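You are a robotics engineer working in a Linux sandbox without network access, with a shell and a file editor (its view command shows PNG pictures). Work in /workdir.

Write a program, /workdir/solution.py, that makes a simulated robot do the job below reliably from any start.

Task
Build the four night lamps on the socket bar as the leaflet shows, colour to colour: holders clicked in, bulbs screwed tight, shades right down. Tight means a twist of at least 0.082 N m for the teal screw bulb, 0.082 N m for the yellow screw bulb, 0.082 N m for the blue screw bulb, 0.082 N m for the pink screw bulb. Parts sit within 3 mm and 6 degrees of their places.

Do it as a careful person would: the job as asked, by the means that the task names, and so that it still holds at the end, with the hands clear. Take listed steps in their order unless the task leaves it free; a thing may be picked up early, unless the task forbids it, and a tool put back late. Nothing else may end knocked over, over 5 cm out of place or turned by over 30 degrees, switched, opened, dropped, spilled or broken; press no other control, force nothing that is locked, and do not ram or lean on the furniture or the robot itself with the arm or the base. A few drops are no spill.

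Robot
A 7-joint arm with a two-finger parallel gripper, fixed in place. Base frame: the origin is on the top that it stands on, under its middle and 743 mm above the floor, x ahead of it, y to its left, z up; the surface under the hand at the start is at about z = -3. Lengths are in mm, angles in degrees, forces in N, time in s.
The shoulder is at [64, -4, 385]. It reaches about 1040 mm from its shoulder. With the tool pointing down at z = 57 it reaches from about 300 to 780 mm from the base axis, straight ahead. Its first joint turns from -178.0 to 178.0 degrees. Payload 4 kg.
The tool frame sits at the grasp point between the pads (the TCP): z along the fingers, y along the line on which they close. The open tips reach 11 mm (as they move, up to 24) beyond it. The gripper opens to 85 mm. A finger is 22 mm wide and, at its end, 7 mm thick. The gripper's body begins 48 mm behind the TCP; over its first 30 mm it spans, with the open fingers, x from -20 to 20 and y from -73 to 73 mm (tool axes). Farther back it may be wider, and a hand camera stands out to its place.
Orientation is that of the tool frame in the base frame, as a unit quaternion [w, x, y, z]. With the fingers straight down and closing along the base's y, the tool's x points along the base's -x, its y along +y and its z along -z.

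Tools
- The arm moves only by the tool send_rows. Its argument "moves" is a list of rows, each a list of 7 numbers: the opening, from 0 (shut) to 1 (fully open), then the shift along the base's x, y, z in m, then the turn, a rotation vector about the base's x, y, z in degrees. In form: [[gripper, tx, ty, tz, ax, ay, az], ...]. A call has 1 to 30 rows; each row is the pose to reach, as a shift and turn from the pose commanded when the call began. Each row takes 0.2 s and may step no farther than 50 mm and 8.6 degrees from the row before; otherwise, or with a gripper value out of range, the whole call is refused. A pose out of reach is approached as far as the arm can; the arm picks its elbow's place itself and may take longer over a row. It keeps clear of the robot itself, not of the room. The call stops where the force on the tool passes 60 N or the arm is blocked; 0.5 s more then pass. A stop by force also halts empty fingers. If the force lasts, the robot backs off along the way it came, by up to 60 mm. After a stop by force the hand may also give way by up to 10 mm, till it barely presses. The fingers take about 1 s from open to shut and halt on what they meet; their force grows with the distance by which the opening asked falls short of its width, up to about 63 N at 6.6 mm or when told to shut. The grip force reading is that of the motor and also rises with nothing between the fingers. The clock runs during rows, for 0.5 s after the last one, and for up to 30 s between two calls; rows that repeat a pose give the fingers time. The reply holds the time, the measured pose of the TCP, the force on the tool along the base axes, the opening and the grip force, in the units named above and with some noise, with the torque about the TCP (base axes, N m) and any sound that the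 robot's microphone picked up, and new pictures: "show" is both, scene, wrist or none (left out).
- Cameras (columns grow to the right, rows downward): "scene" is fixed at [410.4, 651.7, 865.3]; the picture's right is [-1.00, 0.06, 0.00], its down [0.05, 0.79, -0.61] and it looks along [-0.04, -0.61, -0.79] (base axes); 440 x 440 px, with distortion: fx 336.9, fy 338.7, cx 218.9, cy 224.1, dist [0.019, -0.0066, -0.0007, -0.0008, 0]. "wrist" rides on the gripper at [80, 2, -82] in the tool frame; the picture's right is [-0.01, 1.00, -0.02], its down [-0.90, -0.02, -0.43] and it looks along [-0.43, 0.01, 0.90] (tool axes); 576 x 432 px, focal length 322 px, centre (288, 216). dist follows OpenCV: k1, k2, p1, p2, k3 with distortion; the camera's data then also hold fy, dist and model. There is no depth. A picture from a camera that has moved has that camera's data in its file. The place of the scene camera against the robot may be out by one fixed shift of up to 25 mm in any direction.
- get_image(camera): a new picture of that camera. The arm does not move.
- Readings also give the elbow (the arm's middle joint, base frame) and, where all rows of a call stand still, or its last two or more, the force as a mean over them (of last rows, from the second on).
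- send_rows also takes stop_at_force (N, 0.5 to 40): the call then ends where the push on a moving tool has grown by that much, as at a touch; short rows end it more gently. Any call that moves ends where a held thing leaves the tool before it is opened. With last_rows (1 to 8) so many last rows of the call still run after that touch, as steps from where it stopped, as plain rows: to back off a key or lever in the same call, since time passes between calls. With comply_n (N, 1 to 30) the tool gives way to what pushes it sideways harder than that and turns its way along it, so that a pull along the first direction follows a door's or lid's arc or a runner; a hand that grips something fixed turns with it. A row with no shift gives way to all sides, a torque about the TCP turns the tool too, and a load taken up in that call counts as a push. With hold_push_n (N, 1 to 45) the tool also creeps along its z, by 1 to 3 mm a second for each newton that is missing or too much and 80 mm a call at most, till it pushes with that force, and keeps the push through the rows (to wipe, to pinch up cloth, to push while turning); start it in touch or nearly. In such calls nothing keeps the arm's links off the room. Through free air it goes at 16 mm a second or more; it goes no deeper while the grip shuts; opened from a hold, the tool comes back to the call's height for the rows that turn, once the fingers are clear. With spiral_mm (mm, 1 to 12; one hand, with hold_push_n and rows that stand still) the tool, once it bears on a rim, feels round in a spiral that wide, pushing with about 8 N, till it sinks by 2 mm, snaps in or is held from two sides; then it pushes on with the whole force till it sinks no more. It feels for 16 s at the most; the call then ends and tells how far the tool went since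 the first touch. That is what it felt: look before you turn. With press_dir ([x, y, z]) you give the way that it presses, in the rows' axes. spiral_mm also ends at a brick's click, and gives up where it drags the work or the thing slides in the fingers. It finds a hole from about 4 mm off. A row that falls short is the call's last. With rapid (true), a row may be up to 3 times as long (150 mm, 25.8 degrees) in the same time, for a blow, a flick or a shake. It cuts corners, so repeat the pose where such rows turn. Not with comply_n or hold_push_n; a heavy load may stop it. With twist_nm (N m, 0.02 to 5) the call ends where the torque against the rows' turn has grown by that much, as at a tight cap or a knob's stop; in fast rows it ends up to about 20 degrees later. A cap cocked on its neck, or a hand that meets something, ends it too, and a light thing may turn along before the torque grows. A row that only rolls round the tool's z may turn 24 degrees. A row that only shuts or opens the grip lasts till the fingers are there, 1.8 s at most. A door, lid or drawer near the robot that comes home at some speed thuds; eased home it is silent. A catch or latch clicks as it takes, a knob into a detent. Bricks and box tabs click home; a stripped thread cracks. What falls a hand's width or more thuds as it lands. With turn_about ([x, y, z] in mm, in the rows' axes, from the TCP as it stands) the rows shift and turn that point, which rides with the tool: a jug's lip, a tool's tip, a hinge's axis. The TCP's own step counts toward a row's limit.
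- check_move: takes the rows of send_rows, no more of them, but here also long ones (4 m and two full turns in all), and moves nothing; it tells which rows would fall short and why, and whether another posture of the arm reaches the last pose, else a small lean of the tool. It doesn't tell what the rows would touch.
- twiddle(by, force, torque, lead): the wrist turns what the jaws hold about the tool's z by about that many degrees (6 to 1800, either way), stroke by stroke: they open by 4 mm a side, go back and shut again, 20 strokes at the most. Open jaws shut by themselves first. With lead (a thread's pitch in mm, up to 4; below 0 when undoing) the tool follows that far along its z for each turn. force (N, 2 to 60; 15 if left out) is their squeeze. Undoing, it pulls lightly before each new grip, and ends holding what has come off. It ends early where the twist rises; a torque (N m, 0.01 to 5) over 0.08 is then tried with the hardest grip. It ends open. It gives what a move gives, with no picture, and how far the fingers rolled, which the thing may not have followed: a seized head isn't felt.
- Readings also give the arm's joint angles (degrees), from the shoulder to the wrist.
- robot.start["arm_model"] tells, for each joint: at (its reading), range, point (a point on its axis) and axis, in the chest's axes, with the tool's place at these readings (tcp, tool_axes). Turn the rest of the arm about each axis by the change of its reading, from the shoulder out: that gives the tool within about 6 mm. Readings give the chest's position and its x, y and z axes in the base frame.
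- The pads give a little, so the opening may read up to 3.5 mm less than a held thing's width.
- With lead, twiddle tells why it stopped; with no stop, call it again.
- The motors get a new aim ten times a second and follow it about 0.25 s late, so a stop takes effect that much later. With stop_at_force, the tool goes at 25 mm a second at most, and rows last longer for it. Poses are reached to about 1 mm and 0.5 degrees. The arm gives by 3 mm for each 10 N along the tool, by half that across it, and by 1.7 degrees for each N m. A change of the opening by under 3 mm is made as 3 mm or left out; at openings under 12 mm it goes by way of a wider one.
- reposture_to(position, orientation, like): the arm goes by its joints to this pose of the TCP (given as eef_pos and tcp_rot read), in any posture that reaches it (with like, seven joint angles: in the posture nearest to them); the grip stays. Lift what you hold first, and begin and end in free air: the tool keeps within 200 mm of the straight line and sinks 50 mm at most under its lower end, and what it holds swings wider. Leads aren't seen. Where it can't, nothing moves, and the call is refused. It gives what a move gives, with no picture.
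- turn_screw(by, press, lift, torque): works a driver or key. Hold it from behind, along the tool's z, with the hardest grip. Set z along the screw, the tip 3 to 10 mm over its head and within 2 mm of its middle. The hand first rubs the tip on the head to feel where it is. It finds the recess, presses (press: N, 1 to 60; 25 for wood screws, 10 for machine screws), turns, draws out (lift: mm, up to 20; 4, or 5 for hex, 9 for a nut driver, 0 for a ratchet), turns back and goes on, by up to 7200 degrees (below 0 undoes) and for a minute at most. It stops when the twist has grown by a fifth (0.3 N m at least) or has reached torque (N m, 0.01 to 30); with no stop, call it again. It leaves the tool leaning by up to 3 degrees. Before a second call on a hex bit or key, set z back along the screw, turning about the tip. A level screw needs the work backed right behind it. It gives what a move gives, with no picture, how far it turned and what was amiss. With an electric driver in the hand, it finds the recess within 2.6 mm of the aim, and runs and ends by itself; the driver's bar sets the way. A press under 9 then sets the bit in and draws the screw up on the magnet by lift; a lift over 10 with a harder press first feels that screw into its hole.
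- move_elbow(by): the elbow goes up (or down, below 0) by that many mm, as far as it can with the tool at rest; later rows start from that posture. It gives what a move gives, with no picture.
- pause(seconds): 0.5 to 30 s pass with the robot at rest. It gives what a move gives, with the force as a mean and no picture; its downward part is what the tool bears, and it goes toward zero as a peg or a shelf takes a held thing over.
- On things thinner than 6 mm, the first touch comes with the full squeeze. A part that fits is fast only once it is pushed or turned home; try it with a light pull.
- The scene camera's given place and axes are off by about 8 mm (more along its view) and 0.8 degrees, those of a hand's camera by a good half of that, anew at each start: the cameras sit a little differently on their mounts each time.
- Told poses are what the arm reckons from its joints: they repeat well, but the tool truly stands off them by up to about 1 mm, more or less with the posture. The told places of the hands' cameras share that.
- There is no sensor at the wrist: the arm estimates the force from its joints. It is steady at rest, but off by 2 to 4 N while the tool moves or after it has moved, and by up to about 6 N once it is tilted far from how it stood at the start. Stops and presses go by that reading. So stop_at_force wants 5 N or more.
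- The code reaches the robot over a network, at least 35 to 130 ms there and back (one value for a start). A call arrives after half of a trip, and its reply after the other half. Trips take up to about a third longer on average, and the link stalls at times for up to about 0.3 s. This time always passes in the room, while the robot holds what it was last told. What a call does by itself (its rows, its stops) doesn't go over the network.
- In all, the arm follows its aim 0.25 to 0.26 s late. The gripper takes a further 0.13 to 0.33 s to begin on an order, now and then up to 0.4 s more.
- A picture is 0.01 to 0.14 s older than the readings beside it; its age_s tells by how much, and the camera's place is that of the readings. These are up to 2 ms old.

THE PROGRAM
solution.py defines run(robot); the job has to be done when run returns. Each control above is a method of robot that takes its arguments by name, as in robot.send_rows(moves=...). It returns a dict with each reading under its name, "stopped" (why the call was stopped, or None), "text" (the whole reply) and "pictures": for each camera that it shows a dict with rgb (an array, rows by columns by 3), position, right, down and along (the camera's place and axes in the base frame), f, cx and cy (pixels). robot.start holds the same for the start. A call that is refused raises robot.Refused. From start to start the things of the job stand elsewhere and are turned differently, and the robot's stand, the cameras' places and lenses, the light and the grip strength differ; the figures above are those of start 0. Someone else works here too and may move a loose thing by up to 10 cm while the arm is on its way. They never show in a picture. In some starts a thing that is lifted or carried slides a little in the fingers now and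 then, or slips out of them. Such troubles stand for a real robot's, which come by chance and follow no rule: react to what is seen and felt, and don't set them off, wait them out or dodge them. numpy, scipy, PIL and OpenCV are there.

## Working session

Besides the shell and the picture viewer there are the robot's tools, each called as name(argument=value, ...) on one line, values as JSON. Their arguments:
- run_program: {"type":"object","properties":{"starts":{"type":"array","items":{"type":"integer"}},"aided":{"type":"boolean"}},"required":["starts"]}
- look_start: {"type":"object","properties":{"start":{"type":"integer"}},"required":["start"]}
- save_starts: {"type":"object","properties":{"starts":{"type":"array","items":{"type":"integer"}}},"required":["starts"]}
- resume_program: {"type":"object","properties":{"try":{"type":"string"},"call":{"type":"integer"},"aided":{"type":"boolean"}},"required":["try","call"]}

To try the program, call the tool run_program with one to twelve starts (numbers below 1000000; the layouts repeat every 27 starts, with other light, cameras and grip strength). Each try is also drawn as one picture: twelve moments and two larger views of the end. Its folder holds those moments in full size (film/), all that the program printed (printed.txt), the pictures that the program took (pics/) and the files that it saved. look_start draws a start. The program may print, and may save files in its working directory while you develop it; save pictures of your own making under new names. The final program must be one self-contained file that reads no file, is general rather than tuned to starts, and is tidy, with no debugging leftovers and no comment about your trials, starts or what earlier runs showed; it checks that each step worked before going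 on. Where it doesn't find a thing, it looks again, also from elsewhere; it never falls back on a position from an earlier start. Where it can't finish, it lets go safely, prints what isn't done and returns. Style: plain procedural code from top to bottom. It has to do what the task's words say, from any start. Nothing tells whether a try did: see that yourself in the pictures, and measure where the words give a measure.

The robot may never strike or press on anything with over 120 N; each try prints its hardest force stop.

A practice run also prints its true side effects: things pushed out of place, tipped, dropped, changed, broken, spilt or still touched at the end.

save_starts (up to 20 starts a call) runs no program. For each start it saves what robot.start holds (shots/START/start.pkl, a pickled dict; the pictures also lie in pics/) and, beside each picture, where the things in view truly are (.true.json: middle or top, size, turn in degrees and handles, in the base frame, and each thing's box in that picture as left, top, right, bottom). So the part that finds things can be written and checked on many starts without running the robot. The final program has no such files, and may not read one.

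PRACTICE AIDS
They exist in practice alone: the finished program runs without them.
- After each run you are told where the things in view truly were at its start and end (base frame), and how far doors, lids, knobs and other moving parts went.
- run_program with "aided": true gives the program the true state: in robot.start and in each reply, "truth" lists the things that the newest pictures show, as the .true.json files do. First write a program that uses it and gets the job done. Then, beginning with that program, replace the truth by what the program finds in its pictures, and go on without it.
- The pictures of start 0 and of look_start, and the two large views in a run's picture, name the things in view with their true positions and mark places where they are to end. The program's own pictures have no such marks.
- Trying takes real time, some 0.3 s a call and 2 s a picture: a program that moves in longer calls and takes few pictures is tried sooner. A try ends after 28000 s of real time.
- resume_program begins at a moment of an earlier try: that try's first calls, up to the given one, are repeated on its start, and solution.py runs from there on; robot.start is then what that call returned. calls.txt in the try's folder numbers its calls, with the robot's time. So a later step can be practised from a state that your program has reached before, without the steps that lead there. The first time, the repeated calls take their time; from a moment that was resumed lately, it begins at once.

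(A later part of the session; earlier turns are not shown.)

run_program(starts=[45,46,52,56,57,60,61,62,64,65,67,70], aided=true)

```text
start 45: the program ran to its end; ended at 1495 s after 750 calls; force stops 0; side effects: none; picture: runs/015_start45/film.png
truly, at the start (base frame, mm): socket bar middle [328.0, 209.0, 11.0], turned -101.0 degrees; teal mini shade middle [488.0, -207.0, 26.0], turned -170.0 degrees; yellow mini shade middle [241.0, -98.0, 35.0], turned -109.0 degrees; blue mini shade middle [234.0, -265.0, 32.0], turned 72.0 degrees; pink mini shade middle [350.0, -224.0, 35.0], turned -178.0 degrees; teal plug-in holder middle [382.0, 463.0, 30.0], turned -104.0 degrees; teal screw bulb middle [477.0, 580.0, 7.0], turned 48.0 degrees; yellow plug-in holder middle [547.0, 391.0, 15.0], turned 50.0 degrees; yellow screw bulb middle [344.0, 555.0, 31.0], turned 110.0 degrees; blue plug-in holder middle [325.0, 477.0, 30.0], turned -104.0 degrees; blue screw bulb middle [556.0, 593.0, 7.0], turned 68.0 degrees; pink plug-in holder middle [440.0, 449.0, 30.0], turned -104.0 degrees; pink screw bulb middle [411.0, 603.0, 7.0], turned -177.0 degrees; night lamp leaflet middle [579.0, 136.0, 132.0], turned -104.0 degrees; bulb board middle [421.0, 495.0, 8.0], turned -104.0 degrees
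truly, at the end (base frame, mm): socket bar middle [327.0, 209.0, 11.0], turned -102.0 degrees; teal mini shade middle [355.0, 344.0, 71.0], turned 168.0 degrees; yellow mini shade middle [337.0, 254.0, 71.0], turned -102.0 degrees; blue mini shade middle [318.0, 165.0, 71.0], turned 78.0 degrees; pink mini shade middle [300.0, 75.0, 71.0], turned 169.0 degrees; teal screw bulb middle [355.0, 344.0, 71.0], turned -79.0 degrees; yellow screw bulb middle [337.0, 255.0, 71.0], turned -17.0 degrees; blue screw bulb middle [318.0, 165.0, 71.0], turned -20.0 degrees; pink screw bulb middle [300.0, 75.0, 71.0], turned 4.0 degrees; night lamp leaflet middle [579.0, 136.0, 132.0], turned -104.0 degrees
truly, parts that move: brown mailer left inner wall turns from 90 (shut) to 0 (open) degrees: 0 at the start, 0 to 0 on the way, 0 at the end
pink shade: the socket bar is not where it was
All four lamps are built.

start 46: the program ran to its end; ended at 1236 s after 629 calls; force stops 2, the hardest at 60 N; side effects: none; picture: runs/015_start46/film.png
truly, at the start (base frame, mm): socket bar middle [366.0, -20.0, 12.0], turned -133.0 degrees; teal mini shade middle [136.0, -407.0, 38.0], turned 60.0 degrees; yellow mini shade middle [157.0, -242.0, 38.0], turned -135.0 degrees; blue mini shade middle [81.0, -327.0, 38.0], turned 146.0 degrees; pink mini shade middle [290.0, -344.0, 38.0], turned -66.0 degrees; teal plug-in holder middle [544.0, 176.0, 34.0], turned -133.0 degrees; teal screw bulb middle [681.0, 272.0, 8.0], turned 70.0 degrees; yellow plug-in holder middle [593.0, 14.0, 16.0], turned -112.0 degrees; yellow screw bulb middle [557.0, 288.0, 34.0], turned -82.0 degrees; blue plug-in holder middle [440.0, 291.0, 16.0], turned -99.0 degrees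; blue screw bulb middle [724.0, 230.0, 8.0], turned 59.0 degrees; pink plug-in holder middle [593.0, 130.0, 34.0], turned -133.0 degrees; pink screw bulb middle [606.0, 242.0, 34.0], turned 32.0 degrees; bulb board middle [599.0, 186.0, 9.0], turned -133.0 degrees
truly, at the end (base frame, mm): socket bar middle [366.0, -20.0, 12.0], turned -133.0 degrees; teal mini shade middle [472.0, 93.0, 80.0], turned 47.0 degrees; yellow mini shade middle [402.0, 17.0, 80.0], turned -134.0 degrees; blue mini shade middle [330.0, -59.0, 80.0], turned 137.0 degrees; pink mini shade middle [259.0, -133.0, 80.0], turned -43.0 degrees; teal screw bulb middle [472.0, 93.0, 80.0], turned 131.0 degrees; yellow screw bulb middle [401.0, 17.0, 80.0], turned 15.0 degrees; blue screw bulb middle [330.0, -58.0, 80.0], turned 16.0 degrees; pink screw bulb middle [259.0, -134.0, 80.0], turned 129.0 degrees; night lamp leaflet middle [564.0, -205.0, 132.0], turned -133.0 degrees; shade board middle [165.0, -320.0, -1.0], turned -131.0 degrees
All four lamps are built.

start 52: the program ran to its end; ended at 0 s after 0 calls; force stops 0; side effects: none; picture: runs/015_start52/film.png
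truly, at the start (base frame, mm): socket bar middle [172.0, 271.0, 9.0], turned -86.0 degrees; teal mini shade middle [330.0, -12.0, 35.0], turned 109.0 degrees; yellow mini shade middle [199.0, -31.0, 35.0], turned -83.0 degrees; blue mini shade middle [165.0, -238.0, 28.0], turned -168.0 degrees; pink mini shade middle [335.0, -102.0, 35.0], turned 91.0 degrees; teal plug-in holder middle [110.0, 530.0, 30.0], turned -81.0 degrees; teal screw bulb middle [148.0, 754.0, 6.0], turned -98.0 degrees; yellow plug-in holder middle [293.0, 568.0, 13.0], turned 25.0 degrees; yellow screw bulb middle [32.0, 607.0, 31.0], turned -113.0 degrees; blue plug-in holder middle [46.0, 519.0, 30.0], turned -81.0 degrees; blue screw bulb middle [286.0, 665.0, 5.0], turned -47.0 degrees; pink plug-in holder middle [175.0, 540.0, 30.0], turned -81.0 degrees; pink screw bulb middle [65.0, 684.0, 6.0], turned -114.0 degrees
truly, at the end (base frame, mm): socket bar middle [172.0, 271.0, 9.0], turned -86.0 degrees; teal mini shade middle [330.0, -12.0, 35.0], turned 109.0 degrees; yellow mini shade middle [199.0, -31.0, 35.0], turned -83.0 degrees; blue mini shade middle [165.0, -238.0, 28.0], turned -168.0 degrees; pink mini shade middle [335.0, -102.0, 35.0], turned 91.0 degrees; teal plug-in holder middle [110.0, 530.0, 30.0], turned -81.0 degrees; teal screw bulb middle [148.0, 754.0, 6.0], turned -98.0 degrees; yellow plug-in holder middle [293.0, 568.0, 13.0], turned 25.0 degrees; yellow screw bulb middle [32.0, 607.0, 31.0], turned -113.0 degrees; blue plug-in holder middle [46.0, 519.0, 30.0], turned -81.0 degrees; blue screw bulb middle [286.0, 665.0, 5.0], turned -47.0 degrees; pink plug-in holder middle [175.0, 540.0, 30.0], turned -81.0 degrees; pink screw bulb middle [65.0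, 684.0, 6.0], turned -114.0 degrees
looking round: no free way up for the arm
looking round: no free way up for the arm
looking round: no free way up for the arm
Not done: the socket bar and its parts were not found, so no lamp is built.

start 56: the program ran to its end; ended at 210 s after 97 calls; force stops 0; side effects: none; picture: runs/015_start56/film.png
truly, at the start (base frame, mm): socket bar middle [310.0, 20.0, 12.0], turned -123.0 degrees; teal mini shade middle [7.0, -374.0, 28.0], turned 170.0 degrees; yellow mini shade middle [139.0, -217.0, 37.0], turned -128.0 degrees; blue mini shade middle [252.0, -313.0, 37.0], turned -46.0 degrees; pink mini shade middle [93.0, -305.0, 37.0], turned -54.0 degrees; teal plug-in holder middle [475.0, 238.0, 33.0], turned -125.0 degrees; teal screw bulb middle [574.0, 272.0, 33.0], turned -138.0 degrees; yellow plug-in holder middle [712.0, 64.0, 17.0], turned 121.0 degrees; yellow screw bulb middle [472.0, 343.0, 33.0], turned -18.0 degrees; blue plug-in holder middle [424.0, 274.0, 33.0], turned -125.0 degrees; blue screw bulb middle [649.0, 296.0, 9.0], turned 122.0 degrees; pink plug-in holder middle [526.0, 203.0, 33.0], turned -125.0 degrees; pink screw bulb middle [584.0, 364.0, 9.0], turned -115.0 degrees; bulb board middle [524.0, 255.0, 10.0], turned -125.0 degrees
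truly, at the end (base frame, mm): socket bar middle [310.0, 20.0, 12.0], turned -123.0 degrees; teal mini shade middle [7.0, -374.0, 28.0], turned 170.0 degrees; yellow mini shade middle [139.0, -217.0, 37.0], turned -128.0 degrees; blue mini shade middle [252.0, -313.0, 37.0], turned -46.0 degrees; pink mini shade middle [93.0, -305.0, 37.0], turned -54.0 degrees; teal plug-in holder middle [475.0, 238.0, 33.0], turned -125.0 degrees; teal screw bulb middle [574.0, 272.0, 33.0], turned -138.0 degrees; yellow plug-in holder middle [337.0, 60.0, 38.0], turned -123.0 degrees; yellow screw bulb middle [472.0, 343.0, 33.0], turned -18.0 degrees; blue plug-in holder middle [424.0, 274.0, 33.0], turned -125.0 degrees; blue screw bulb middle [649.0, 296.0, 9.0], turned 122.0 degrees; pink plug-in holder middle [526.0, 203.0, 33.0], turned -125.0 degrees; pink screw bulb middle [584.0, 364.0, 9.0], turned -115.0 degrees; night lamp leaflet middle [520.0, -149.0, 121.0], turned -133.0 degrees; bulb board middle [524.0, 255.0, 10.0], turned -125.0 degrees; shade board middle [158.0, -291.0, 1.0], turned -124.0 degrees
r: no free way up for the arm
blue holder: no free way up for the arm
blue holder: no free way up for the arm
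blue holder: no free way up for the arm
blue holder: no free way up for the arm
blue holder: no free way up for the arm
blue holder: no free way up for the arm
blue holder: no free way up for the arm
pink holder: no free way up for the arm
pink holder: no free way up for the arm
pink holder: no free way up for the arm
pink holder: no free way up for the arm
pink holder: no free way up for the arm
pink holder: no free way up for the arm
pink holder: no free way up for the arm
pink holder: no free way up for the arm
teal holder: no free way up for the arm
teal holder: no free way up for the arm
teal holder: no free way up for the arm
teal holder: no free way up for the arm
teal holder: no free way up for the arm
teal holder: no free way up for the arm
teal holder: no free way up for the arm
teal holder: no free way up for the arm
blue holder: no free way up for the arm
blue holder: no free way up for the arm
blue holder: no free way up for the arm
blue holder: no free way up for the arm
blue holder: no free way up for the arm
blue holder: no free way up for the arm
blue holder: no free way up for the arm
blue holder: no free way up for the arm
pink holder: no free way up for the arm
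pink holder: no free way up for the arm
pink holder: no free way up for the arm
pink holder: no free way up for the arm
pink holder: no free way up for the arm
pink holder: no free way up for the arm
pink holder: no free way up for the arm
pink holder: no free way up for the arm
yellow bulb: no free way up for the arm
yellow bulb: no free way up for the arm
yellow bulb: no free way up for the arm
yellow bulb: no free way up for the arm
yellow bulb: no free way up for the arm
yellow bulb: no free way up for the arm
yellow bulb: no free way up for the arm
yellow bulb: no free way up for the arm
yellow bulb: no free way up for the arm
yellow bulb: no free way up for the arm
yellow bulb: no free way up for the arm
yellow bulb: no free way up for the arm
yellow bulb: no free way up for the arm
yellow bulb: no free way up for the arm
yellow bulb: no free way up for the arm
yellow bulb: no free way up for the arm
standing back: no free way up for the arm
standing back: no free way up for the arm
standing back: no free way up for the arm
Not done: teal holder, blue holder, pink holder, teal bulb, yellow bulb, blue bulb, pink bulb, teal shade, yellow shade, blue shade, pink shade

start 57: the program ran to its end; ended at 1010 s after 552 calls; force stops 0; side effects: none; picture: runs/015_start57/film.png
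truly, at the start (base frame, mm): socket bar middle [375.0, -11.0, 9.0], turned -130.0 degrees; teal mini shade middle [275.0, -260.0, 34.0], turned 125.0 degrees; yellow mini shade middle [158.0, -198.0, 34.0], turned -135.0 degrees; blue mini shade middle [-5.0, -353.0, 25.0], turned -154.0 degrees; pink mini shade middle [155.0, -358.0, 34.0], turned -43.0 degrees; teal plug-in holder middle [533.0, 204.0, 30.0], turned -131.0 degrees; teal screw bulb middle [636.0, 227.0, 30.0], turned 67.0 degrees; yellow plug-in holder middle [552.0, 19.0, 14.0], turned -63.0 degrees; yellow screw bulb middle [589.0, 268.0, 30.0], turned -77.0 degrees; blue plug-in holder middle [486.0, 245.0, 30.0], turned -131.0 degrees; blue screw bulb middle [684.0, 186.0, 30.0], turned -129.0 degrees; pink plug-in holder middle [581.0, 163.0, 30.0], turned -131.0 degrees; pink screw bulb middle [541.0, 309.0, 30.0], turned -152.0 degrees; night lamp leaflet middle [557.0, -190.0, 133.0], turned -131.0 degrees
truly, at the end (base frame, mm): socket bar middle [375.0, -11.0, 9.0], turned -130.0 degrees; teal mini shade middle [468.0, 101.0, 73.0], turned 140.0 degrees; yellow mini shade middle [407.0, 26.0, 73.0], turned -130.0 degrees; blue mini shade middle [344.0, -48.0, 73.0], turned -130.0 degrees; pink mini shade middle [282.0, -123.0, 73.0], turned -40.0 degrees; teal screw bulb middle [469.0, 101.0, 73.0], turned -166.0 degrees; yellow screw bulb middle [406.0, 26.0, 73.0], turned 50.0 degrees; blue screw bulb middle [344.0, -48.0, 73.0], turned -2.0 degrees; pink screw bulb middle [282.0, -123.0, 73.0], turned -25.0 degrees; night lamp leaflet middle [557.0, -190.0, 133.0], turned -131.0 degrees; shade board middle [164.0, -273.0, -3.0], turned -131.0 degrees
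truly, parts that move: brown mailer left inner wall turns from 90 (shut) to 0 (open) degrees: 0 at the start, 0 to 0 on the way, 0 at the end
All four lamps are built.

start 60: the program ran to its end; ended at 1125 s after 595 calls; force stops 0; side effects: none; picture: runs/015_start60/film.png
truly, at the start (base frame, mm): socket bar middle [379.0, 9.0, 11.0], turned -128.0 degrees; yellow mini shade middle [158.0, -191.0, 35.0], turned -134.0 degrees; blue mini shade middle [2.0, -346.0, 26.0], turned 59.0 degrees; pink mini shade middle [257.0, -282.0, 35.0], turned 81.0 degrees; teal plug-in holder middle [544.0, 207.0, 30.0], turned -130.0 degrees; teal screw bulb middle [766.0, 277.0, 7.0], turned 99.0 degrees; yellow plug-in holder middle [707.0, 97.0, 15.0], turned 151.0 degrees; yellow screw bulb middle [551.0, 306.0, 31.0], turned -178.0 degrees; blue plug-in holder middle [499.0, 245.0, 30.0], turned -130.0 degrees; blue screw bulb middle [787.0, 169.0, 8.0], turned -12.0 degrees; pink plug-in holder middle [589.0, 169.0, 30.0], turned -130.0 degrees; pink screw bulb middle [662.0, 326.0, 7.0], turned 134.0 degrees; night lamp leaflet middle [569.0, -170.0, 118.0], turned -118.0 degrees
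truly, at the end (base frame, mm): socket bar middle [380.0, 9.0, 11.0], turned -128.0 degrees; teal mini shade middle [464.0, 117.0, 71.0], turned -128.0 degrees; yellow mini shade middle [408.0, 45.0, 71.0], turned -128.0 degrees; blue mini shade middle [352.0, -27.0, 71.0], turned 52.0 degrees; pink mini shade middle [296.0, -100.0, 71.0], turned 52.0 degrees; teal screw bulb middle [464.0, 118.0, 71.0], turned 62.0 degrees; yellow screw bulb middle [408.0, 45.0, 71.0], turned -138.0 degrees; blue screw bulb middle [352.0, -27.0, 71.0], turned 23.0 degrees; pink screw bulb middle [296.0, -100.0, 71.0], turned 33.0 degrees; night lamp leaflet middle [569.0, -170.0, 118.0], turned -118.0 degrees; shade board middle [168.0, -269.0, 0.0], turned -130.0 degrees
truly, parts that move: brown mailer left inner wall turns from 90 (shut) to 0 (open) degrees: 0 at the start, 0 to 0 on the way, 0 at the end; brown mailer left wall top turns from 90 (shut) to 0 (open) degrees: 0 at the start, 0 to 0 on the way, 0 at the end
All four lamps are built.

start 61: the program ran to its end; ended at 160 s after 78 calls; force stops 0; side effects: none; picture: runs/015_start61/film.png
truly, at the start (base frame, mm): socket bar middle [241.0, 232.0, 7.0], turned -90.0 degrees; teal mini shade middle [311.0, -141.0, 33.0], turned 166.0 degrees; yellow mini shade middle [197.0, -54.0, 33.0], turned -94.0 degrees; blue mini shade middle [244.0, -293.0, 23.0], turned 172.0 degrees; pink mini shade middle [325.0, -40.0, 33.0], turned -95.0 degrees; teal plug-in holder middle [246.0, 502.0, 28.0], turned -91.0 degrees; yellow plug-in holder middle [432.0, 523.0, 11.0], turned 63.0 degrees; yellow screw bulb middle [184.0, 588.0, 28.0], turned 150.0 degrees; blue plug-in holder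 middle [183.0, 503.0, 28.0], turned -91.0 degrees; pink plug-in holder middle [309.0, 501.0, 28.0], turned -91.0 degrees; night lamp leaflet middle [500.0, 223.0, 114.0], turned -83.0 degrees; bulb board middle [278.0, 544.0, 5.0], turned -91.0 degrees
truly, at the end (base frame, mm): socket bar middle [241.0, 232.0, 7.0], turned -90.0 degrees; teal mini shade middle [311.0, -141.0, 33.0], turned 166.0 degrees; yellow mini shade middle [197.0, -54.0, 33.0], turned -94.0 degrees; blue mini shade middle [244.0, -293.0, 23.0], turned 172.0 degrees; pink mini shade middle [325.0, -40.0, 33.0], turned -95.0 degrees; yellow plug-in holder middle [511.0, -175.0, 11.0], turned -148.0 degrees; yellow screw bulb middle [184.0, 588.0, 28.0], turned 150.0 degrees; blue plug-in holder middle [183.0, 503.0, 28.0], turned -91.0 degrees; shade board middle [257.0, -106.0, -4.0], turned -90.0 degrees; night lamp leaflet middle [500.0, 223.0, 114.0], turned -83.0 degrees
eal holder: no free way up for the arm
teal holder: no free way up for the arm
teal holder: no free way up for the arm
teal holder: no free way up for the arm
teal holder: no free way up for the arm
teal holder: no free way up for the arm
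teal holder: no free way up for the arm
blue holder: no free way up for the arm
blue holder: no free way up for the arm
blue holder: no free way up for the arm
blue holder: no free way up for the arm
blue holder: no free way up for the arm
blue holder: no free way up for the arm
blue holder: no free way up for the arm
blue holder: no free way up for the arm
pink holder: no free way up for the arm
pink holder: no free way up for the arm
pink holder: no free way up for the arm
pink holder: no free way up for the arm
pink holder: no free way up for the arm
pink holder: no free way up for the arm
pink holder: no free way up for the arm
pink holder: no free way up for the arm
yellow holder: no free way up for the arm
yellow holder: no free way up for the arm
yellow holder: no free way up for the arm
yellow holder: no free way up for the arm
yellow holder: no free way up for the arm
yellow holder: no free way up for the arm
yellow holder: no free way up for the arm
yellow holder: no free way up for the arm
teal holder: no free way up for the arm
teal holder: no free way up for the arm
teal holder: no free way up for the arm
teal holder: no free way up for the arm
teal holder: no free way up for the arm
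teal holder: no free way up for the arm
teal holder: no free way up for the arm
teal holder: no free way up for the arm
blue holder: no free way up for the arm
blue holder: no free way up for the arm
blue holder: no free way up for the arm
blue holder: no free way up for the arm
blue holder: no free way up for the arm
blue holder: no free way up for the arm
blue holder: no free way up for the arm
blue holder: no free way up for the arm
pink holder: no free way up for the arm
pink holder: no free way up for the arm
pink holder: no free way up for the arm
pink holder: no free way up for the arm
pink holder: no free way up for the arm
pink holder: no free way up for the arm
pink holder: no free way up for the arm
pink holder: no free way up for the arm
standing back: no free way up for the arm
standing back: no free way up for the arm
standing back: no free way up for the arm
Not done: teal holder, yellow holder, blue holder, pink holder, teal bulb, yellow bulb, blue bulb, pink bulb, teal shade, yellow shade, blue shade, pink shade

start 62: the program ran to its end; ended at 1149 s after 589 calls; force stops 0; side effects: none; picture: runs/015_start62/film.png
truly, at the start (base frame, mm): socket bar middle [270.0, 190.0, 9.0], turned -103.0 degrees; teal mini shade middle [327.0, -118.0, 34.0], turned 82.0 degrees; yellow mini shade middle [175.0, -86.0, 34.0], turned -104.0 degrees; pink mini shade middle [301.0, -251.0, 34.0], turned -13.0 degrees; teal plug-in holder middle [300.0, 454.0, 29.0], turned -100.0 degrees; teal screw bulb middle [381.0, 612.0, 6.0], turned 39.0 degrees; yellow plug-in holder middle [489.0, 427.0, 13.0], turned -45.0 degrees; yellow screw bulb middle [253.0, 547.0, 30.0], turned 26.0 degrees; blue plug-in holder middle [239.0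, 465.0, 29.0], turned -100.0 degrees; blue screw bulb middle [510.0, 510.0, 6.0], turned 99.0 degrees; pink plug-in holder middle [360.0, 444.0, 29.0], turned -100.0 degrees; pink screw bulb middle [314.0, 537.0, 30.0], turned -121.0 degrees; bulb board middle [337.0, 490.0, 6.0], turned -100.0 degrees; night lamp leaflet middle [506.0, 145.0, 127.0], turned -98.0 degrees
truly, at the end (base frame, mm): socket bar middle [270.0, 190.0, 9.0], turned -103.0 degrees; teal mini shade middle [303.0, 330.0, 72.0], turned 77.0 degrees; yellow mini shade middle [281.0, 237.0, 72.0], turned -103.0 degrees; blue mini shade middle [260.0, 144.0, 72.0], turned -103.0 degrees; pink mini shade middle [238.0, 51.0, 72.0], turned -13.0 degrees; teal screw bulb middle [303.0, 330.0, 72.0], turned 140.0 degrees; yellow screw bulb middle [281.0, 236.0, 72.0], turned 91.0 degrees; blue screw bulb middle [259.0, 143.0, 72.0], turned 30.0 degrees; pink screw bulb middle [238.0, 50.0, 72.0], turned -56.0 degrees; night lamp leaflet middle [506.0, 145.0, 127.0], turned -98.0 degrees
truly, parts that move: brown mailer left inner wall turns from 90 (shut) to 0 (open) degrees: 0 at the start, 0 to 0 on the way, 0 at the end
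All four lamps are built.

start 64: the program ran to its end; ended at 1155 s after 611 calls; force stops 0; side effects: none; picture: runs/015_start64/film.png
truly, at the start (base frame, mm): socket bar middle [340.0, -20.0, 14.0], turned -133.0 degrees; teal mini shade middle [179.0, -411.0, 39.0], turned -124.0 degrees; yellow mini shade middle [140.0, -253.0, 39.0], turned -137.0 degrees; blue mini shade middle [64.0, -471.0, 30.0], turned -81.0 degrees; pink mini shade middle [285.0, -290.0, 36.0], turned 44.0 degrees; teal plug-in holder middle [621.0, 88.0, 35.0], turned 44.0 degrees; teal screw bulb middle [664.0, 281.0, 10.0], turned 13.0 degrees; yellow plug-in holder middle [533.0, 178.0, 35.0], turned 44.0 degrees; yellow screw bulb middle [550.0, 282.0, 35.0], turned -8.0 degrees; blue plug-in holder middle [406.0, 280.0, 18.0], turned 169.0 degrees; blue screw bulb middle [693.0, 216.0, 11.0], turned 135.0 degrees; pink plug-in holder middle [577.0, 133.0, 35.0], turned -136.0 degrees; pink screw bulb middle [594.0, 237.0, 35.0], turned 1.0 degrees; bulb board middle [586.0, 185.0, 11.0], turned -136.0 degrees
truly, at the end (base frame, mm): socket bar middle [340.0, -20.0, 14.0], turned -133.0 degrees; teal mini shade middle [438.0, 87.0, 77.0], turned -133.0 degrees; yellow mini shade middle [373.0, 15.0, 78.0], turned -133.0 degrees; blue mini shade middle [307.0, -56.0, 78.0], turned -43.0 degrees; pink mini shade middle [241.0, -126.0, 78.0], turned -43.0 degrees; blue screw bulb middle [307.0, -56.0, 78.0], turned -163.0 degrees; pink screw bulb middle [241.0, -127.0, 78.0], turned -14.0 degrees; night lamp leaflet middle [553.0, -217.0, 138.0], turned -130.0 degrees; shade board middle [144.0, -333.0, 2.0], turned -133.0 degrees
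truly, parts that move: brown mailer left inner wall turns from 90 (shut) to 0 (open) degrees: 0 at the start, 0 to 0 on the way, 0 at the end; brown mailer left wall top turns from 90 (shut) to 0 (open) degrees: 0 at the start, 0 to 0 on the way, 0 at the end
blue bulb: it has moved
All four lamps are built.

start 65: the program ran to its end; ended at 1132 s after 605 calls; force stops 0; side effects: none; picture: runs/015_start65/film.png
truly, at the start (base frame, mm): socket bar middle [398.0, 83.0, 11.0], turned -122.0 degrees; teal mini shade middle [324.0, -231.0, 36.0], turned 71.0 degrees; yellow mini shade middle [190.0, -153.0, 36.0], turned -123.0 degrees; blue mini shade middle [133.0, -278.0, 36.0], turned 58.0 degrees; pink mini shade middle [227.0, -303.0, 36.0], turned 171.0 degrees; teal plug-in holder middle [512.0, 328.0, 30.0], turned -120.0 degrees; teal screw bulb middle [603.0, 367.0, 31.0], turned -176.0 degrees; yellow plug-in holder middle [532.0, 178.0, 15.0], turned 0.0 degrees; yellow screw bulb middle [501.0, 427.0, 31.0], turned -117.0 degrees; blue plug-in holder middle [461.0, 358.0, 30.0], turned -120.0 degrees; blue screw bulb middle [755.0, 286.0, 8.0], turned 174.0 degrees; pink plug-in holder middle [563.0, 298.0, 30.0], turned -120.0 degrees; pink screw bulb middle [552.0, 397.0, 31.0], turned 142.0 degrees; bulb board middle [558.0, 347.0, 8.0], turned -120.0 degrees; night lamp leaflet middle [606.0, -51.0, 134.0], turned -122.0 degrees
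truly, at the end (base frame, mm): socket bar middle [398.0, 82.0, 11.0], turned -122.0 degrees; teal mini shade middle [472.0, 198.0, 71.0], turned 57.0 degrees; yellow mini shade middle [423.0, 121.0, 72.0], turned -122.0 degrees; blue mini shade middle [373.0, 43.0, 71.0], turned 58.0 degrees; pink mini shade middle [325.0, -34.0, 71.0], turned 147.0 degrees; teal screw bulb middle [472.0, 198.0, 71.0], turned -135.0 degrees; yellow screw bulb middle [423.0, 121.0, 72.0], turned -76.0 degrees; blue screw bulb middle [373.0, 43.0, 72.0], turned -4.0 degrees; pink screw bulb middle [325.0, -34.0, 71.0], turned -176.0 degrees; night lamp leaflet middle [606.0, -51.0, 134.0], turned -122.0 degrees
yellow holder: it found no way there; nothing moved
All four lamps are built.

start 67: the program ran to its end; ended at 1163 s after 623 calls; force stops 0; side effects: none; picture: runs/015_start67/film.png
truly, at the start (base frame, mm): socket bar middle [287.0, 90.0, 16.0], turned -102.0 degrees; teal mini shade middle [273.0, -395.0, 32.0], turned -23.0 degrees; yellow mini shade middle [221.0, -172.0, 42.0], turned -103.0 degrees; blue mini shade middle [121.0, -335.0, 37.0], turned 75.0 degrees; pink mini shade middle [345.0, -230.0, 42.0], turned 126.0 degrees; teal plug-in holder middle [329.0, 368.0, 37.0], turned -99.0 degrees; teal screw bulb middle [446.0, 516.0, 13.0], turned -133.0 degrees; yellow plug-in holder middle [453.0, 349.0, 37.0], turned 81.0 degrees; yellow screw bulb middle [280.0, 462.0, 38.0], turned 126.0 degrees; blue plug-in holder middle [267.0, 378.0, 37.0], turned -99.0 degrees; blue screw bulb middle [519.0, 507.0, 13.0], turned 71.0 degrees; pink plug-in holder middle [391.0, 358.0, 37.0], turned -99.0 degrees; pink screw bulb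 middle [323.0, 537.0, 13.0], turned -150.0 degrees; night lamp leaflet middle [556.0, 62.0, 140.0], turned -99.0 degrees
truly, at the end (base frame, mm): socket bar middle [289.0, 90.0, 16.0], turned -103.0 degrees; teal mini shade middle [322.0, 231.0, 81.0], turned -13.0 degrees; yellow mini shade middle [300.0, 136.0, 80.0], turned -103.0 degrees; blue mini shade middle [278.0, 42.0, 80.0], turned 77.0 degrees; pink mini shade middle [255.0, -52.0, 80.0], turned 166.0 degrees; teal screw bulb middle [322.0, 231.0, 81.0], turned -64.0 degrees; yellow screw bulb middle [300.0, 136.0, 80.0], turned 125.0 degrees; blue screw bulb middle [278.0, 42.0, 81.0], turned 65.0 degrees; pink screw bulb middle [256.0, -52.0, 80.0], turned -88.0 degrees; night lamp leaflet middle [556.0, 62.0, 140.0], turned -99.0 degrees
truly, parts that move: brown mailer left inner wall turns from 90 (shut) to 0 (open) degrees: 0 at the start, 0 to 0 on the way, 0 at the end
pink bulb: it has moved
All four lamps are built.

start 70: the program ran to its end; ended at 1124 s after 601 calls; force stops 0; side effects: none; picture: runs/015_start70/film.png
truly, at the start (base frame, mm): socket bar middle [372.0, 31.0, 10.0], turned -131.0 degrees; teal mini shade middle [227.0, -470.0, 26.0], turned -73.0 degrees; yellow mini shade middle [188.0, -192.0, 35.0], turned -139.0 degrees; blue mini shade middle [112.0, -248.0, 35.0], turned 149.0 degrees; pink mini shade middle [252.0, -312.0, 35.0], turned -154.0 degrees; teal plug-in holder middle [534.0, 248.0, 31.0], turned -129.0 degrees; teal screw bulb middle [655.0, 334.0, 6.0], turned 14.0 degrees; yellow plug-in holder middle [631.0, 169.0, 31.0], turned 51.0 degrees; yellow screw bulb middle [538.0, 354.0, 31.0], turned 68.0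 degrees; blue plug-in holder middle [485.0, 288.0, 31.0], turned -129.0 degrees; blue screw bulb middle [712.0, 301.0, 7.0], turned 141.0 degrees; pink plug-in holder middle [582.0, 209.0, 31.0], turned -129.0 degrees; pink screw bulb middle [632.0, 410.0, 7.0], turned 94.0 degrees; night lamp leaflet middle [562.0, -123.0, 124.0], turned -131.0 degrees; bulb board middle [585.0, 262.0, 7.0], turned -129.0 degrees
truly, at the end (base frame, mm): socket bar middle [372.0, 31.0, 10.0], turned -131.0 degrees; teal mini shade middle [468.0, 141.0, 74.0], turned -41.0 degrees; yellow mini shade middle [404.0, 67.0, 74.0], turned -131.0 degrees; blue mini shade middle [340.0, -5.0, 74.0], turned 139.0 degrees; pink mini shade middle [276.0, -79.0, 74.0], turned -131.0 degrees; teal screw bulb middle [469.0, 141.0, 74.0], turned -62.0 degrees; yellow screw bulb middle [404.0, 68.0, 74.0], turned 84.0 degrees; blue screw bulb middle [340.0, -5.0, 74.0], turned 73.0 degrees; pink screw bulb middle [276.0, -78.0, 74.0], turned 72.0 degrees; night lamp leaflet middle [562.0, -123.0, 124.0], turned -131.0 degrees
All four lamps are built.
```

```bash
cd /workdir; cat dev/lg.sh; grep -c foreseen runs/015*/log.txt; grep -c replanning runs/015*/log.txt | tr '\n' ' '; for s in 56 61; do grep -m1 -B7 SETBACK runs/015_start$s/log.txt | cut -c1-190; echo; done; grep -n -B4 -A3 "force on the tool\|60 N" runs/015_start46/log.txt | cut -c1-230 | head -40
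```

```text
#!/bin/bash
# lg.sh run pattern before after
grep -v "candidates\|ERR ('bar" /workdir/runs/$1/log.txt | grep -B$3 -A$4 -- "$2" | sed "s/the force on the tool changed by as much as was asked.*/FORCE/; s/{'stop_at_force': \([0-9]*\)}/saf\1/; s/, 'press_dir': \[0, 0, -1\]//; s/  */ /g" | cut -c1-${5:-190}
runs/015_start45/log.txt:2
runs/015_start46/log.txt:1
runs/015_start52/log.txt:0
runs/015_start56/log.txt:2
runs/015_start57/log.txt:0
runs/015_start60/log.txt:5
runs/015_start61/log.txt:3
runs/015_start62/log.txt:6
runs/015_start64/log.txt:4
runs/015_start65/log.txt:4
runs/015_start67/log.txt:5
runs/015_start70/log.txt:1
runs/015_start45/log.txt:0 runs/015_start46/log.txt:1 runs/015_start52/log.txt:3 runs/015_start56/log.txt:0 runs/015_start57/log.txt:0 runs/015_start60/log.txt:0 runs/015_start61/log.txt:0 runs/015_start62/log.txt:0 runs/015_start64/log.txt:0 runs/015_start65/log.txt:2 runs/015_start67/log.txt:0 runs/015_start70/log.txt:0     . t190 n8 {'hold_push_n': 25, 'press_dir': [0, 0, -1]} [338.2, 39.3, 65.2] e [0. 0. 0.] J [-64, 82, -30, 108, -15, 47, 152] F [1.5, -0.4, 25.2] T 0.65 g20.8 28.9 46.0 snap  IH [ 0.7 -0.7
  # [190|217|33|p27] pressed 0.31 [ 1.2  0.3 25. ] snap
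    . t191 n2  [338.2, 39.8, 65.3] e [-0.3  0.4 -6.2] J [-63, 82, -30, 109, -15, 47, 151] F [1.8, 2.0, 9.8] T 0.69 g20.8 28.9 45.1   IH [ 0.6 -0.7 -0.8] t4/3
    . t192 n2  [338.4, 40.2, 65.5] e [-0.5  0.2 -8.4] J [-63, 81, -30, 109, -15, 46, 151] F [-0.7, 0.8, 5.5] T 0.7 g20.8 28.9 45.6   IH [-0.4 -0.8 -0.6] t4/3
    . t193 n1  [339.2, 38.9, 64.4] e [ 0.8 -1.3 -1.1] J [-63, 82, -30, 109, -15, 46, 151] F [0.6, -1.2, 0.8] T 0.33 g42.9 43.5 0.0   
    . t195 n5  [339.4, 39.1, 110.0] e [0.2 0.2 0.6] J [-65, 76, -33, 113, -16, 47, 149] F [0.0, 0.3, 0.0] T 0.25 g42.9 43.5 0.2   
  # [195|222|33|p27] ===== yellow holder 5
  # [195|231|41|p27] SETBACK no free way up for the arm

  # [150|166|25|p24] candidates ('shade', 3) [(0.69, [325.0, -41.0, 32.0])]
    . t155 n8  [488.5, -141.2, 97.8] e [-0.3  0.6 -0. ] J [-40, 58, -46, 99, -122, -57, 96] F [-0.4, 1.2, -0.7] T -0.06 g85.0 85.1 0.0   
  # [155|170|25|p24] foreseen [ -36.   55.  -38.   99. -129.  -53.  101.]
  # [157|171|25|p24] elbow [-22.5, 48.9, -14.7, 99.8, -151.5, -41.6, 118.9] 0.38
    . t158 n4  [501.4, -160.3, 108.2] e [ 0.3  0.1 -0.1] J [-35, 56, -28, 84, -154, -60, 140] F [-0.7, 0.4, -0.6] T -0.03 g85.0 85.1 0.1   
      ERR ('holder', 1) at [ 505. -170.   10.] err [ 0.2 -0.7  0.8] tilt 105.0/105 yawerr -0.7
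  # [160|173|25|p25] elbow [-27.3, 53.5, -12.6, 84.9, -168.7, -57.2, 151.7] 0.21
  # [160|178|27|p25] SETBACK no free way up for the arm

130-      ERR ('holder', 1) at [403.  19.  94.] err [-0.4  2.2 -0.8] tilt 0.3/2 yawerr 1.7
131-  # [156|160|25|p27] bar 0.84 [-0.34 -0.02 -0.36] -0.01
132-      ERR ('bar', 5) at [366. -20.  28.] err [ 0.3 -0.  -1.3] tilt 0.0/0 yawerr 0.1
133-    . t158 n4  [389.5, 29.2, 94.4] e [ 0.2 -0.2  0. ] J [55, 65, 1, 140, -77, -53, 148] F [1.5, -1.4, -0.4] T 0.19 g23.1 31.2 58.7   IH [-1.9 -0.5  1. ] t0/2
134:    . t160 n10 {'stop_at_force': 10} [388.9, 29.3, 88.4] e [0. 0. 0.] J [55, 66, 1, 139, -77, -53, 147] F [0.4, -1.3, 0.4] T 0.12 g23.1 31.2 58.0  stopped in row 6: the force on the tool changed by as much a IH [-1.8 -0.9  0.9
135-  # [160|164|25|p27] lowered 19.01 [-1.1  0.1  0.8]
136-    . t164 n5 {'hold_push_n': 12, 'spiral_mm': 4, 'press_dir': [0, 0, -1]} [385.6, 30.0, 80.1] e [0. 0. 0.] J [56, 69, 1, 140, -75, -55, 141] F [3.1, -2.5, -4.0] T 0.24 g23.1 31.2 58.5  stopped in row 5: it sank and bears agai
137-  # [164|170|25|p27] spiralled 10.83 [ 1.6 -1.1 -3.6]
--
236-      ERR ('holder', 2) at [331. -57.  95.] err [ 0.2 -0.2 -0.5] tilt 0.2/1 yawerr 1.0
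237-  # [287|298|43|p40] bar 0.84 [-0.16  0.01 -0.06] 0.0
238-      ERR ('bar', 5) at [366. -20.  28.] err [-0.   0.  -0.8] tilt 0.0/0 yawerr 0.1
239-    . t289 n4  [343.2, -56.4, 97.1] e [-0.3  0.  -0.3] J [-1, 60, 2, 93, 6, 72, 6] F [-1.9, 0.8, -0.4] T 0.44 g23.1 30.8 57.8   IH [-0.8 -0.  -0.3] t0/1
240:    . t291 n10 {'stop_at_force': 10} [343.6, -55.9, 83.3] e [0. 0. 0.] J [-1, 61, 2, 93, 6, 70, 6] F [-1.4, -0.3, -3.9] T 0.39 g23.1 30.8 57.5  stopped in row 9: the force on the tool changed by as much a IH [-0.4  0.5 -0.5] t
241-  # [291|303|43|p40] lowered 10.8 [ 0.5 -1.1 -3.5]
242-    . t294 n8 {'hold_push_n': 25, 'press_dir': [0, 0, -1]} [344.1, -56.2, 76.2] e [0. 0. 0.] J [-1, 63, 2, 91, 6, 71, 6] F [-2.5, -0.2, 24.4] T 0.26 g23.1 30.8 57.9   IH [-0.4  0.1 -0.5] t1/0
243-    . t296 n8 {'hold_push_n': 45, 'press_dir': [0, 0, -1]} [344.4, -56.0, 71.8] e [0. 0. 0.] J [-1, 64, 2, 91, 6, 71, 6] F [-2.8, 1.8, 44.2] T 0.39 g23.1 30.8 57.8 snap  IH [-0.6  0.2 -0.6] t1/0
--
286-      ERR ('holder', 0) at [443.  93.  95.] err [ 0.3  0.3 -0.3] tilt 0.3/0 yawerr 0.1
287-  # [334|351|46|p47] bar 0.82 [-0.29  0.19 -0.08] 0.04
288-      ERR ('bar', 5) at [367. -20.  28.] err [ 0.6  0.  -0.9] tilt 0.0/0 yawerr 0.1
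289-    . t336 n6  [472.8, 93.5, 95.9] e [ 0.  -0.6 -0.1] J [8, 43, -6, 111, 10, 25, -5] F [-0.6, -0.4, -0.9] T 0.34 g23.1 31.2 57.9   IH [ 0.2  0.4 -0.8] t0/1
290:    . t338 n10 {'stop_at_force': 10} [472.7, 95.0, 81.6] e [0. 0. 0.] J [9, 45, -5, 111, 11, 23, -6] F [0.1, -0.1, -4.7] T 0.26 g23.1 31.2 58.3  stopped in row 9: the force on the tool changed by as much a IH [-0.9  0.6 -1.1] 
291-  # [338|356|46|p47] lowered 10.48 [ 0.7  0.3 -3.8]
292-    . t341 n8 {'hold_push_n': 25, 'press_dir': [0, 0, -1]} [473.1, 94.4, 75.8] e [0. 0. 0.] J [8, 46, -5, 111, 11, 22, -5] F [-6.5, -0.3, 24.9] T 0.24 g23.1 31.2 57.8   IH [-0.1  0.3 -0.9] t0/0
293:    . t342 n8 {'hold_push_n': 45, 'press_dir': [0, 0, -1]} [473.2, 94.8, 71.2] e [0. 0. 0.] J [8, 47, -5, 111, 11, 21, -5] F [-0.7, 1.0, -0.4] T 0.28 g23.1 31.2 58.0 snap stopped in row 2: the force on the tool passed its limi
294-  # [342|361|46|p47] pressed 0.08 [-0.1  1.4  0.5] snap
295-    . t343 n1  [473.2, 94.8, 71.2] e [0. 0. 0.] J [8, 47, -5, 111, 11, 21, -5] F [-0.7, 0.7, -0.8] T 0.19 g45.2 44.9 0.1   
296-    . t345 n5  [472.9, 94.8, 116.0] e [-0.3  0.  -0.2] J [7, 41, -7, 111, 10, 28, -5] F [-0.9, -1.7, -1.1] T 0.21 g45.2 44.9 0.1   
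--
332-      ERR ('holder', 3) at [ 239. -155.   95.] err [ 1.2 -0.3 -0.5] tilt 0.2/0 yawerr 0.2
333-  # [378|394|48|p54] bar 0.79 [ 0.51  0.05 -0.27] -0.03
334-      ERR ('bar', 5) at [367. -20.  28.] err [ 0.9  0.  -1. ] tilt 0.0/0 yawerr 0.0
335-    . t380 n6  [263.3, -133.9, 97.2] e [ 0.2  0.1 -0.3] J [-27, 38, 0, 135, 16, 16, 8] F [0.1, -0.5, -1.3] T 0.12 g23.1 30.8 58.0   IH [-0.4  0.1 -1. ] t0/0
336:    . t382 n10 {'stop_at_force': 10} [263.3, -133.7, 85.8] e [0. 0. 0.] J [-27, 40, 0, 135, 17, 14, 8] F [-1.3, -0.2, 3.3] T 0.41 g23.1 30.8 58.0  stopped in row 8: the force on the tool changed by as much a IH [-0.2  0.3 -0.5
337-  # [382|400|48|p54] lowered 13.21 [-1.4  0.3  4.6]
338-    . t387 n5 {'hold_push_n': 12, 'spiral_mm': 4, 'press_dir': [0, 0, -1]} [263.4, -134.1, 78.4] e [0. 0. 0.] J [-27, 42, 0, 135, 17, 13, 8] F [-0.4, -0.2, -0.4] T 0.18 g23.1 30.8 58.3  stopped in row 5: it sank and bears agai
339-  # [387|407|48|p54] spiralled 5.82 [-0.5  0.3  0.9]
340-    . t390 n8 {'hold_push_n': 25, 'press_dir': [0, 0, -1]} [263.3, -134.2, 76.7] e [0. 0. 0.] J [-27, 42, 0, 135, 17, 13, 8] F [-0.9, 0.7, 25.0] T 0.17 g23.1 30.8 58.0   IH [-0.3  0.2 -1.6] t0/0
341:    . t390 n8 {'hold_push_n': 45, 'press_dir': [0, 0, -1]} [263.3, -134.0, 72.2] e [0. 0. 0.] J [-27, 43, 1, 135, 17, 12, 8] F [-1.0, 0.2, 0.5] T 0.0 g23.1 30.8 58.6 snap stopped in row 3: the force on the tool passed its limi
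```

```bash
cd /workdir && dev/lg.sh 015_start65 SETBACK 8 12 150; echo; dev/lg.sh 015_start45 SETBACK 0 8 150;  grep -n "#" runs/015_start45/log.txt | grep -B8 SETBACK | cut -c1-150; cat runs/015_start52/log.txt | head -3; grep -h -B1 foreseen runs/015*/log.txt | sed 's/.*\( n[0-9]*\) .* J \(\[[^]]*\]\).*/\1 \2/; s/.*foreseen//' | tr -d '\n' | sed 's/--/\n/g; s/\. */ /g'
```

```text
 . t136 n1 [294.5, 358.9, 21.1] e [ 0.3 0.2 -0.2] J [15, 81, -6, 130, 55, -67, 34] F [1.5, 0.3, 2.1] T -0.13 g19.6 26.8 89.7 
 . t138 n7 [294.7, 358.8, 66.1] e [ 0.5 0.1 -0.2] J [15, 74, -6, 134, 55, -66, 32] F [2.4, -1.1, 0.7] T 0.04 g19.6 26.8 89.5 IH [-0.1 -0.9 -0.1] t105/
 . t141 n7 [310.0, 247.9, 88.5] e [0.2 0.7 0.6] J [41, 41, 9, 126, 124, -20, -62] F [0.0, -0.1, -0.6] T -0.06 g19.6 26.8 89.5 IH [-1. 0.2 -0.1] t56/57
 # [141|146|22|p26] foreseen [ 3. 54. -46. 125. 66. 27. -0.]
 # [142|147|22|p26] elbow [41.5, 41.8, 9.1, 126.5, 123.9, -20.9, -62.3] 0.51
 # [142|147|22|p26] replanning True
 # [142|149|22|p26] replanning False
 . t146 n14 [458.5, 150.6, 345.8] e [ 0.1 0.2 -0.1] J [81, 14, 74, 116, 153, -42, -151] F [-1.4, -1.0, 1.2] T -0.09 g19.6 26.8 89.2 IH [-0.6 -0. -0.2]
 # [146|154|22|p26] SETBACK it found no way there; nothing moved
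 # [146|154|22|p26] ===== yellow holder 5
 . t147 n1 [458.3, 150.5, 345.6] e [-0.1 0. -0.3] J [81, 14, 74, 116, 153, -42, -151] F [-1.5, -0.9, 1.3] T -0.1 g19.6 26.8 89.4 IH [-0.3 -0. -0.3] t6
 # [147|156|22|p27] in hand 0.8689343 0.8689343 [-0. 0. 0.] 0
 ERR ('holder', 1) at [473. 156. 322.] err [ 0.3 -0.2 0. ] tilt 66.0/67 yawerr -1.2
 . t152 n17 [294.7, 359.3, 56.9] e [-0.3 0.1 -0.4] J [42, 69, 18, 136, 52, -77, 11] F [2.4, -1.1, 0.7] T -0.03 g19.6 26.8 89.2 IH [-0.4 0.1 0.1] t96/9
 . t155 n12 saf9 [294.8, 359.4, 27.3] e [-0.2 0.2 0. ] J [41, 74, 16, 133, 51, -79, 12] F [1.3, -2.4, 1.4] T -0.18 g19.6 26.8 89.2 IH [-0.1 -0.8 -0.3]
 . t156 n1 [294.7, 359.4, 27.3] e [-0.3 0.2 0. ] J [41, 74, 16, 133, 51, -79, 13] F [1.2, -2.2, 1.9] T -0.2 g36.8 36.4 0.0 
 . t158 n5 [294.8, 358.7, 72.3] e [-0.1 -0.5 0. ] J [42, 66, 18, 137, 54, -76, 9] F [1.3, -0.7, 1.2] T -0.32 g36.8 36.4 0.1 
 . t159 n1 [294.9, 358.8, 72.1] e [ 0. -0.2 -0.2] J [42, 66, 18, 137, 54, -76, 9] F [1.3, -0.7, 1.2] T -0.32 g36.4 36.4 0.1 
 . t160 n5 [294.7, 358.8, 117.4] e [-0.2 -0.2 0.2] J [42, 57, 20, 140, 58, -73, 5] F [0.6, -0.8, -0.3] T -0.23 g36.4 36.4 0.1 
 . t167 n20 [333.6, 326.1, 345.8] e [-0.1 -0.1 -0.1] J [16, 10, -37, 113, 10, 38, -10] F [-0.3, 0.1, 1.1] T -0.15 g36.4 36.4 0.0 
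 # [167|175|23|p27] foreseen [ 110. 13. 72. 116. 156. -42. -155.]

 # [1477|1508|71|p147] SETBACK the socket bar is not where it was
 # [1477|1508|71|p147] ===== pink shade 2
 . t1480 n9 [273.2, -367.7, 345.7] e [ 0.3 1.1 -0.1] J [-5, 10, 63, 116, -19, 40, 20] F [-0.7, 0.3, 0.3] T 0.03 g85.0 85.2 0.0 
 # [1483|1512|71|p147] reposture [-60.4, 7.1, -0.2, 114.7, 0.0, 38.0, 0.3]
 . t1487 n14 [308.9, 42.0, 187.0] e [ 0.1 -0.1 0.2] J [-27, 31, -16, 126, -18, 43, -33] F [0.2, -1.6, 1.7] T -0.22 g85.0 85.2 0.1 
 . t1490 n11 [320.5, 109.3, 185.4] e [ 0.2 -0.1 0.6] J [17, 40, -18, 107, 17, 65, -44] F [-0.6, -1.8, 1.1] T -0.41 g85.0 85.2 0.0 
 # [1490|1518|71|p149] bar 0.56 [-0.03 0.18 0.02] -0.01
 # [1490|1518|71|p149] seated ('shade', 3) 0.66 [-0.53 -0.1 0.27]
 ERR ('shade', 3) at [299. 75. 72.] err [-0.7 0.5 0.8] tilt 0.3/0 yawerr -0.3
1038:  # [1439|1477|69|p131] ===== blue shade 3
1041:  # [1444|1481|69|p133] bar 0.5 [-0.07 -0.05  0.09] -0.02
1043:  # [1444|1481|70|p133] seated ('shade', 2) 0.7 [-0.1  -0.04 -0.95]
1045:  # [1444|1481|70|p133] ===== pink shade 3
1048:  # [1449|1485|70|p135] bar 0.34 [ 0.04  0.12 -0.08] -0.07
1051:  # [1452|1487|70|p136] bar 0.36 [ 0.03 -0.29 -0.14] -0.03
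1054:  # [1455|1489|70|p136] foreseen [ 38.  10. -38. 100.  17.  59. -61.]
1065:  # [1477|1508|71|p147] bar 0.37 [-0.01  0.35 -0.22] -0.03
1067:  # [1477|1508|71|p147] SETBACK the socket bar is not where it was
  # [0|1|1|p0] replanning False
  # [0|5|1|p0] SETBACK no free way up for the arm
  # [0|5|2|p0] replanning False
 n6 [40, 76, -29, 41, 30, 54, -82] [ 42 75 -23 42 22 53 -79 ]
 n11 [69, 6, 0, 100, 8, 58, -53] [ 38 10 -38 100 17 59 -61 ]
 n8 [-23, 74, -63, 110, 72, 18, 6] [ -5 56 -28 111 109 -18 -42 ]
 n4 [56, 70, 40, 100, 36, 5, -121] [  55 70 39 100 46 6 -130 ]
 n14 [-64, 67, -29, 121, -28, 43, 156] [-59 65 -22 121 -37 48 166 ]
 n8 [74, 53, 39, 138, 39, -6, -106] [ 73 53 38 138 31 -6 -98 ]
 n7 [-39, 44, 42, 117, -26, 60, 59] [-45 42 34 117 -21 59 53 ]
 n6 [-2, 38, 13, 102, -14, 68, -14] [  4 40 24 103 -19 70 -9 ]
 n9 [-60, 28, -46, 134, 18, 22, 61] [-53 26 -35 135 2 21 79 ]
 n9 [11, 26, -4, 133, 37, 44, -6] [  2 27 -16 133 42 48 -12 ]
 n11 [72, 7, -5, 100, -8, 59, 58] [ 80 7 2 101 -10 59 60 ]
 n8 [-100, 35, -69, 116, 59, 24, 53] [-49 17 5 120 125 -19 -19 ]
 n8 [-40, 58, -46, 99, -122, -57, 96] [ -36 55 -38 99 -129 -53 101 ]
 n5 [45, 65, -3, 54, 11, 73, 48] [ 42 66 -12 54 19 74 44 ]
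 n8 [44, 69, 3, 44, -9, 80, -58] [ 49 70 17 45 -22 82 -53 ]
 n5 [59, 62, 13, 62, -15, 74, -3] [ 63 64 23 63 -24 76 1 ]
 n4 [-62, 62, -21, 132, -9, -60, -12] [-70 66 -32 132 -14 -63 -1 ]
 n20 [98, 52, 17, 128, -23, -31, 14] [ 94 52 11 128 -31 -33 24 ]
 n21 [68, 33, 29, 129, -37, 25, 28] [ 54 31 10 129 -14 21 5 ]
 n6 [72, 50, 37, 137, -14, 1, -70] [ 73 51 38 138 -25 2 -61 ]
 n6 [18, 51, -3, 86, 9, 69, -6] [ 14 52 -12 87 16 71 -11 ]
 n9 [92, 8, 48, 115, 167, -39, -166] [ 109 13 71 116 157 -42 -156 ]
 n6 [0, 47, -3, 81, -10, 76, -36] [  6 47 8 82 -17 78 -31 ]
 n7 [41, 41, 9, 126, 124, -20, -62] [  3 54 -46 125 66 27 -0 ]
 n20 [16, 10, -37, 113, 10, 38, -10] [ 110 13 72 116 156 -42 -155 ]
 n6 [28, 57, -1, 71, 4, 79, -10] [ 23 59 -12 70 12 80 -16 ]
 n6 [27, 63, -5, 58, 2, 69, -12] [ 24 64 -14 57 11 70 -17 ]
 n23 [37, 10, -38, 99, 17, 59, -61] [ 60 7 -11 100 11 58 -55 ]
 n8 [-41, 69, -49, 133, -30, 9, 139] [-39 67 -45 133 -49 13 157 ]
 n13 [84, 43, 40, 102, -7, 62, 37] [ 76 41 27 102 2 62 28 ]
 n4 [63, 66, 9, 57, -5, 55, -24] [ 67 67 17 58 -14 57 -19 ]
 n8 [4, 31, -32, 136, 46, 22, 24] [ 11 29 -24 136 35 20 36 ]
 n25 [91, 62, 1, 135, -54, -47, -45] [ 82 64 -10 135 -58 -57 -37 ]
```

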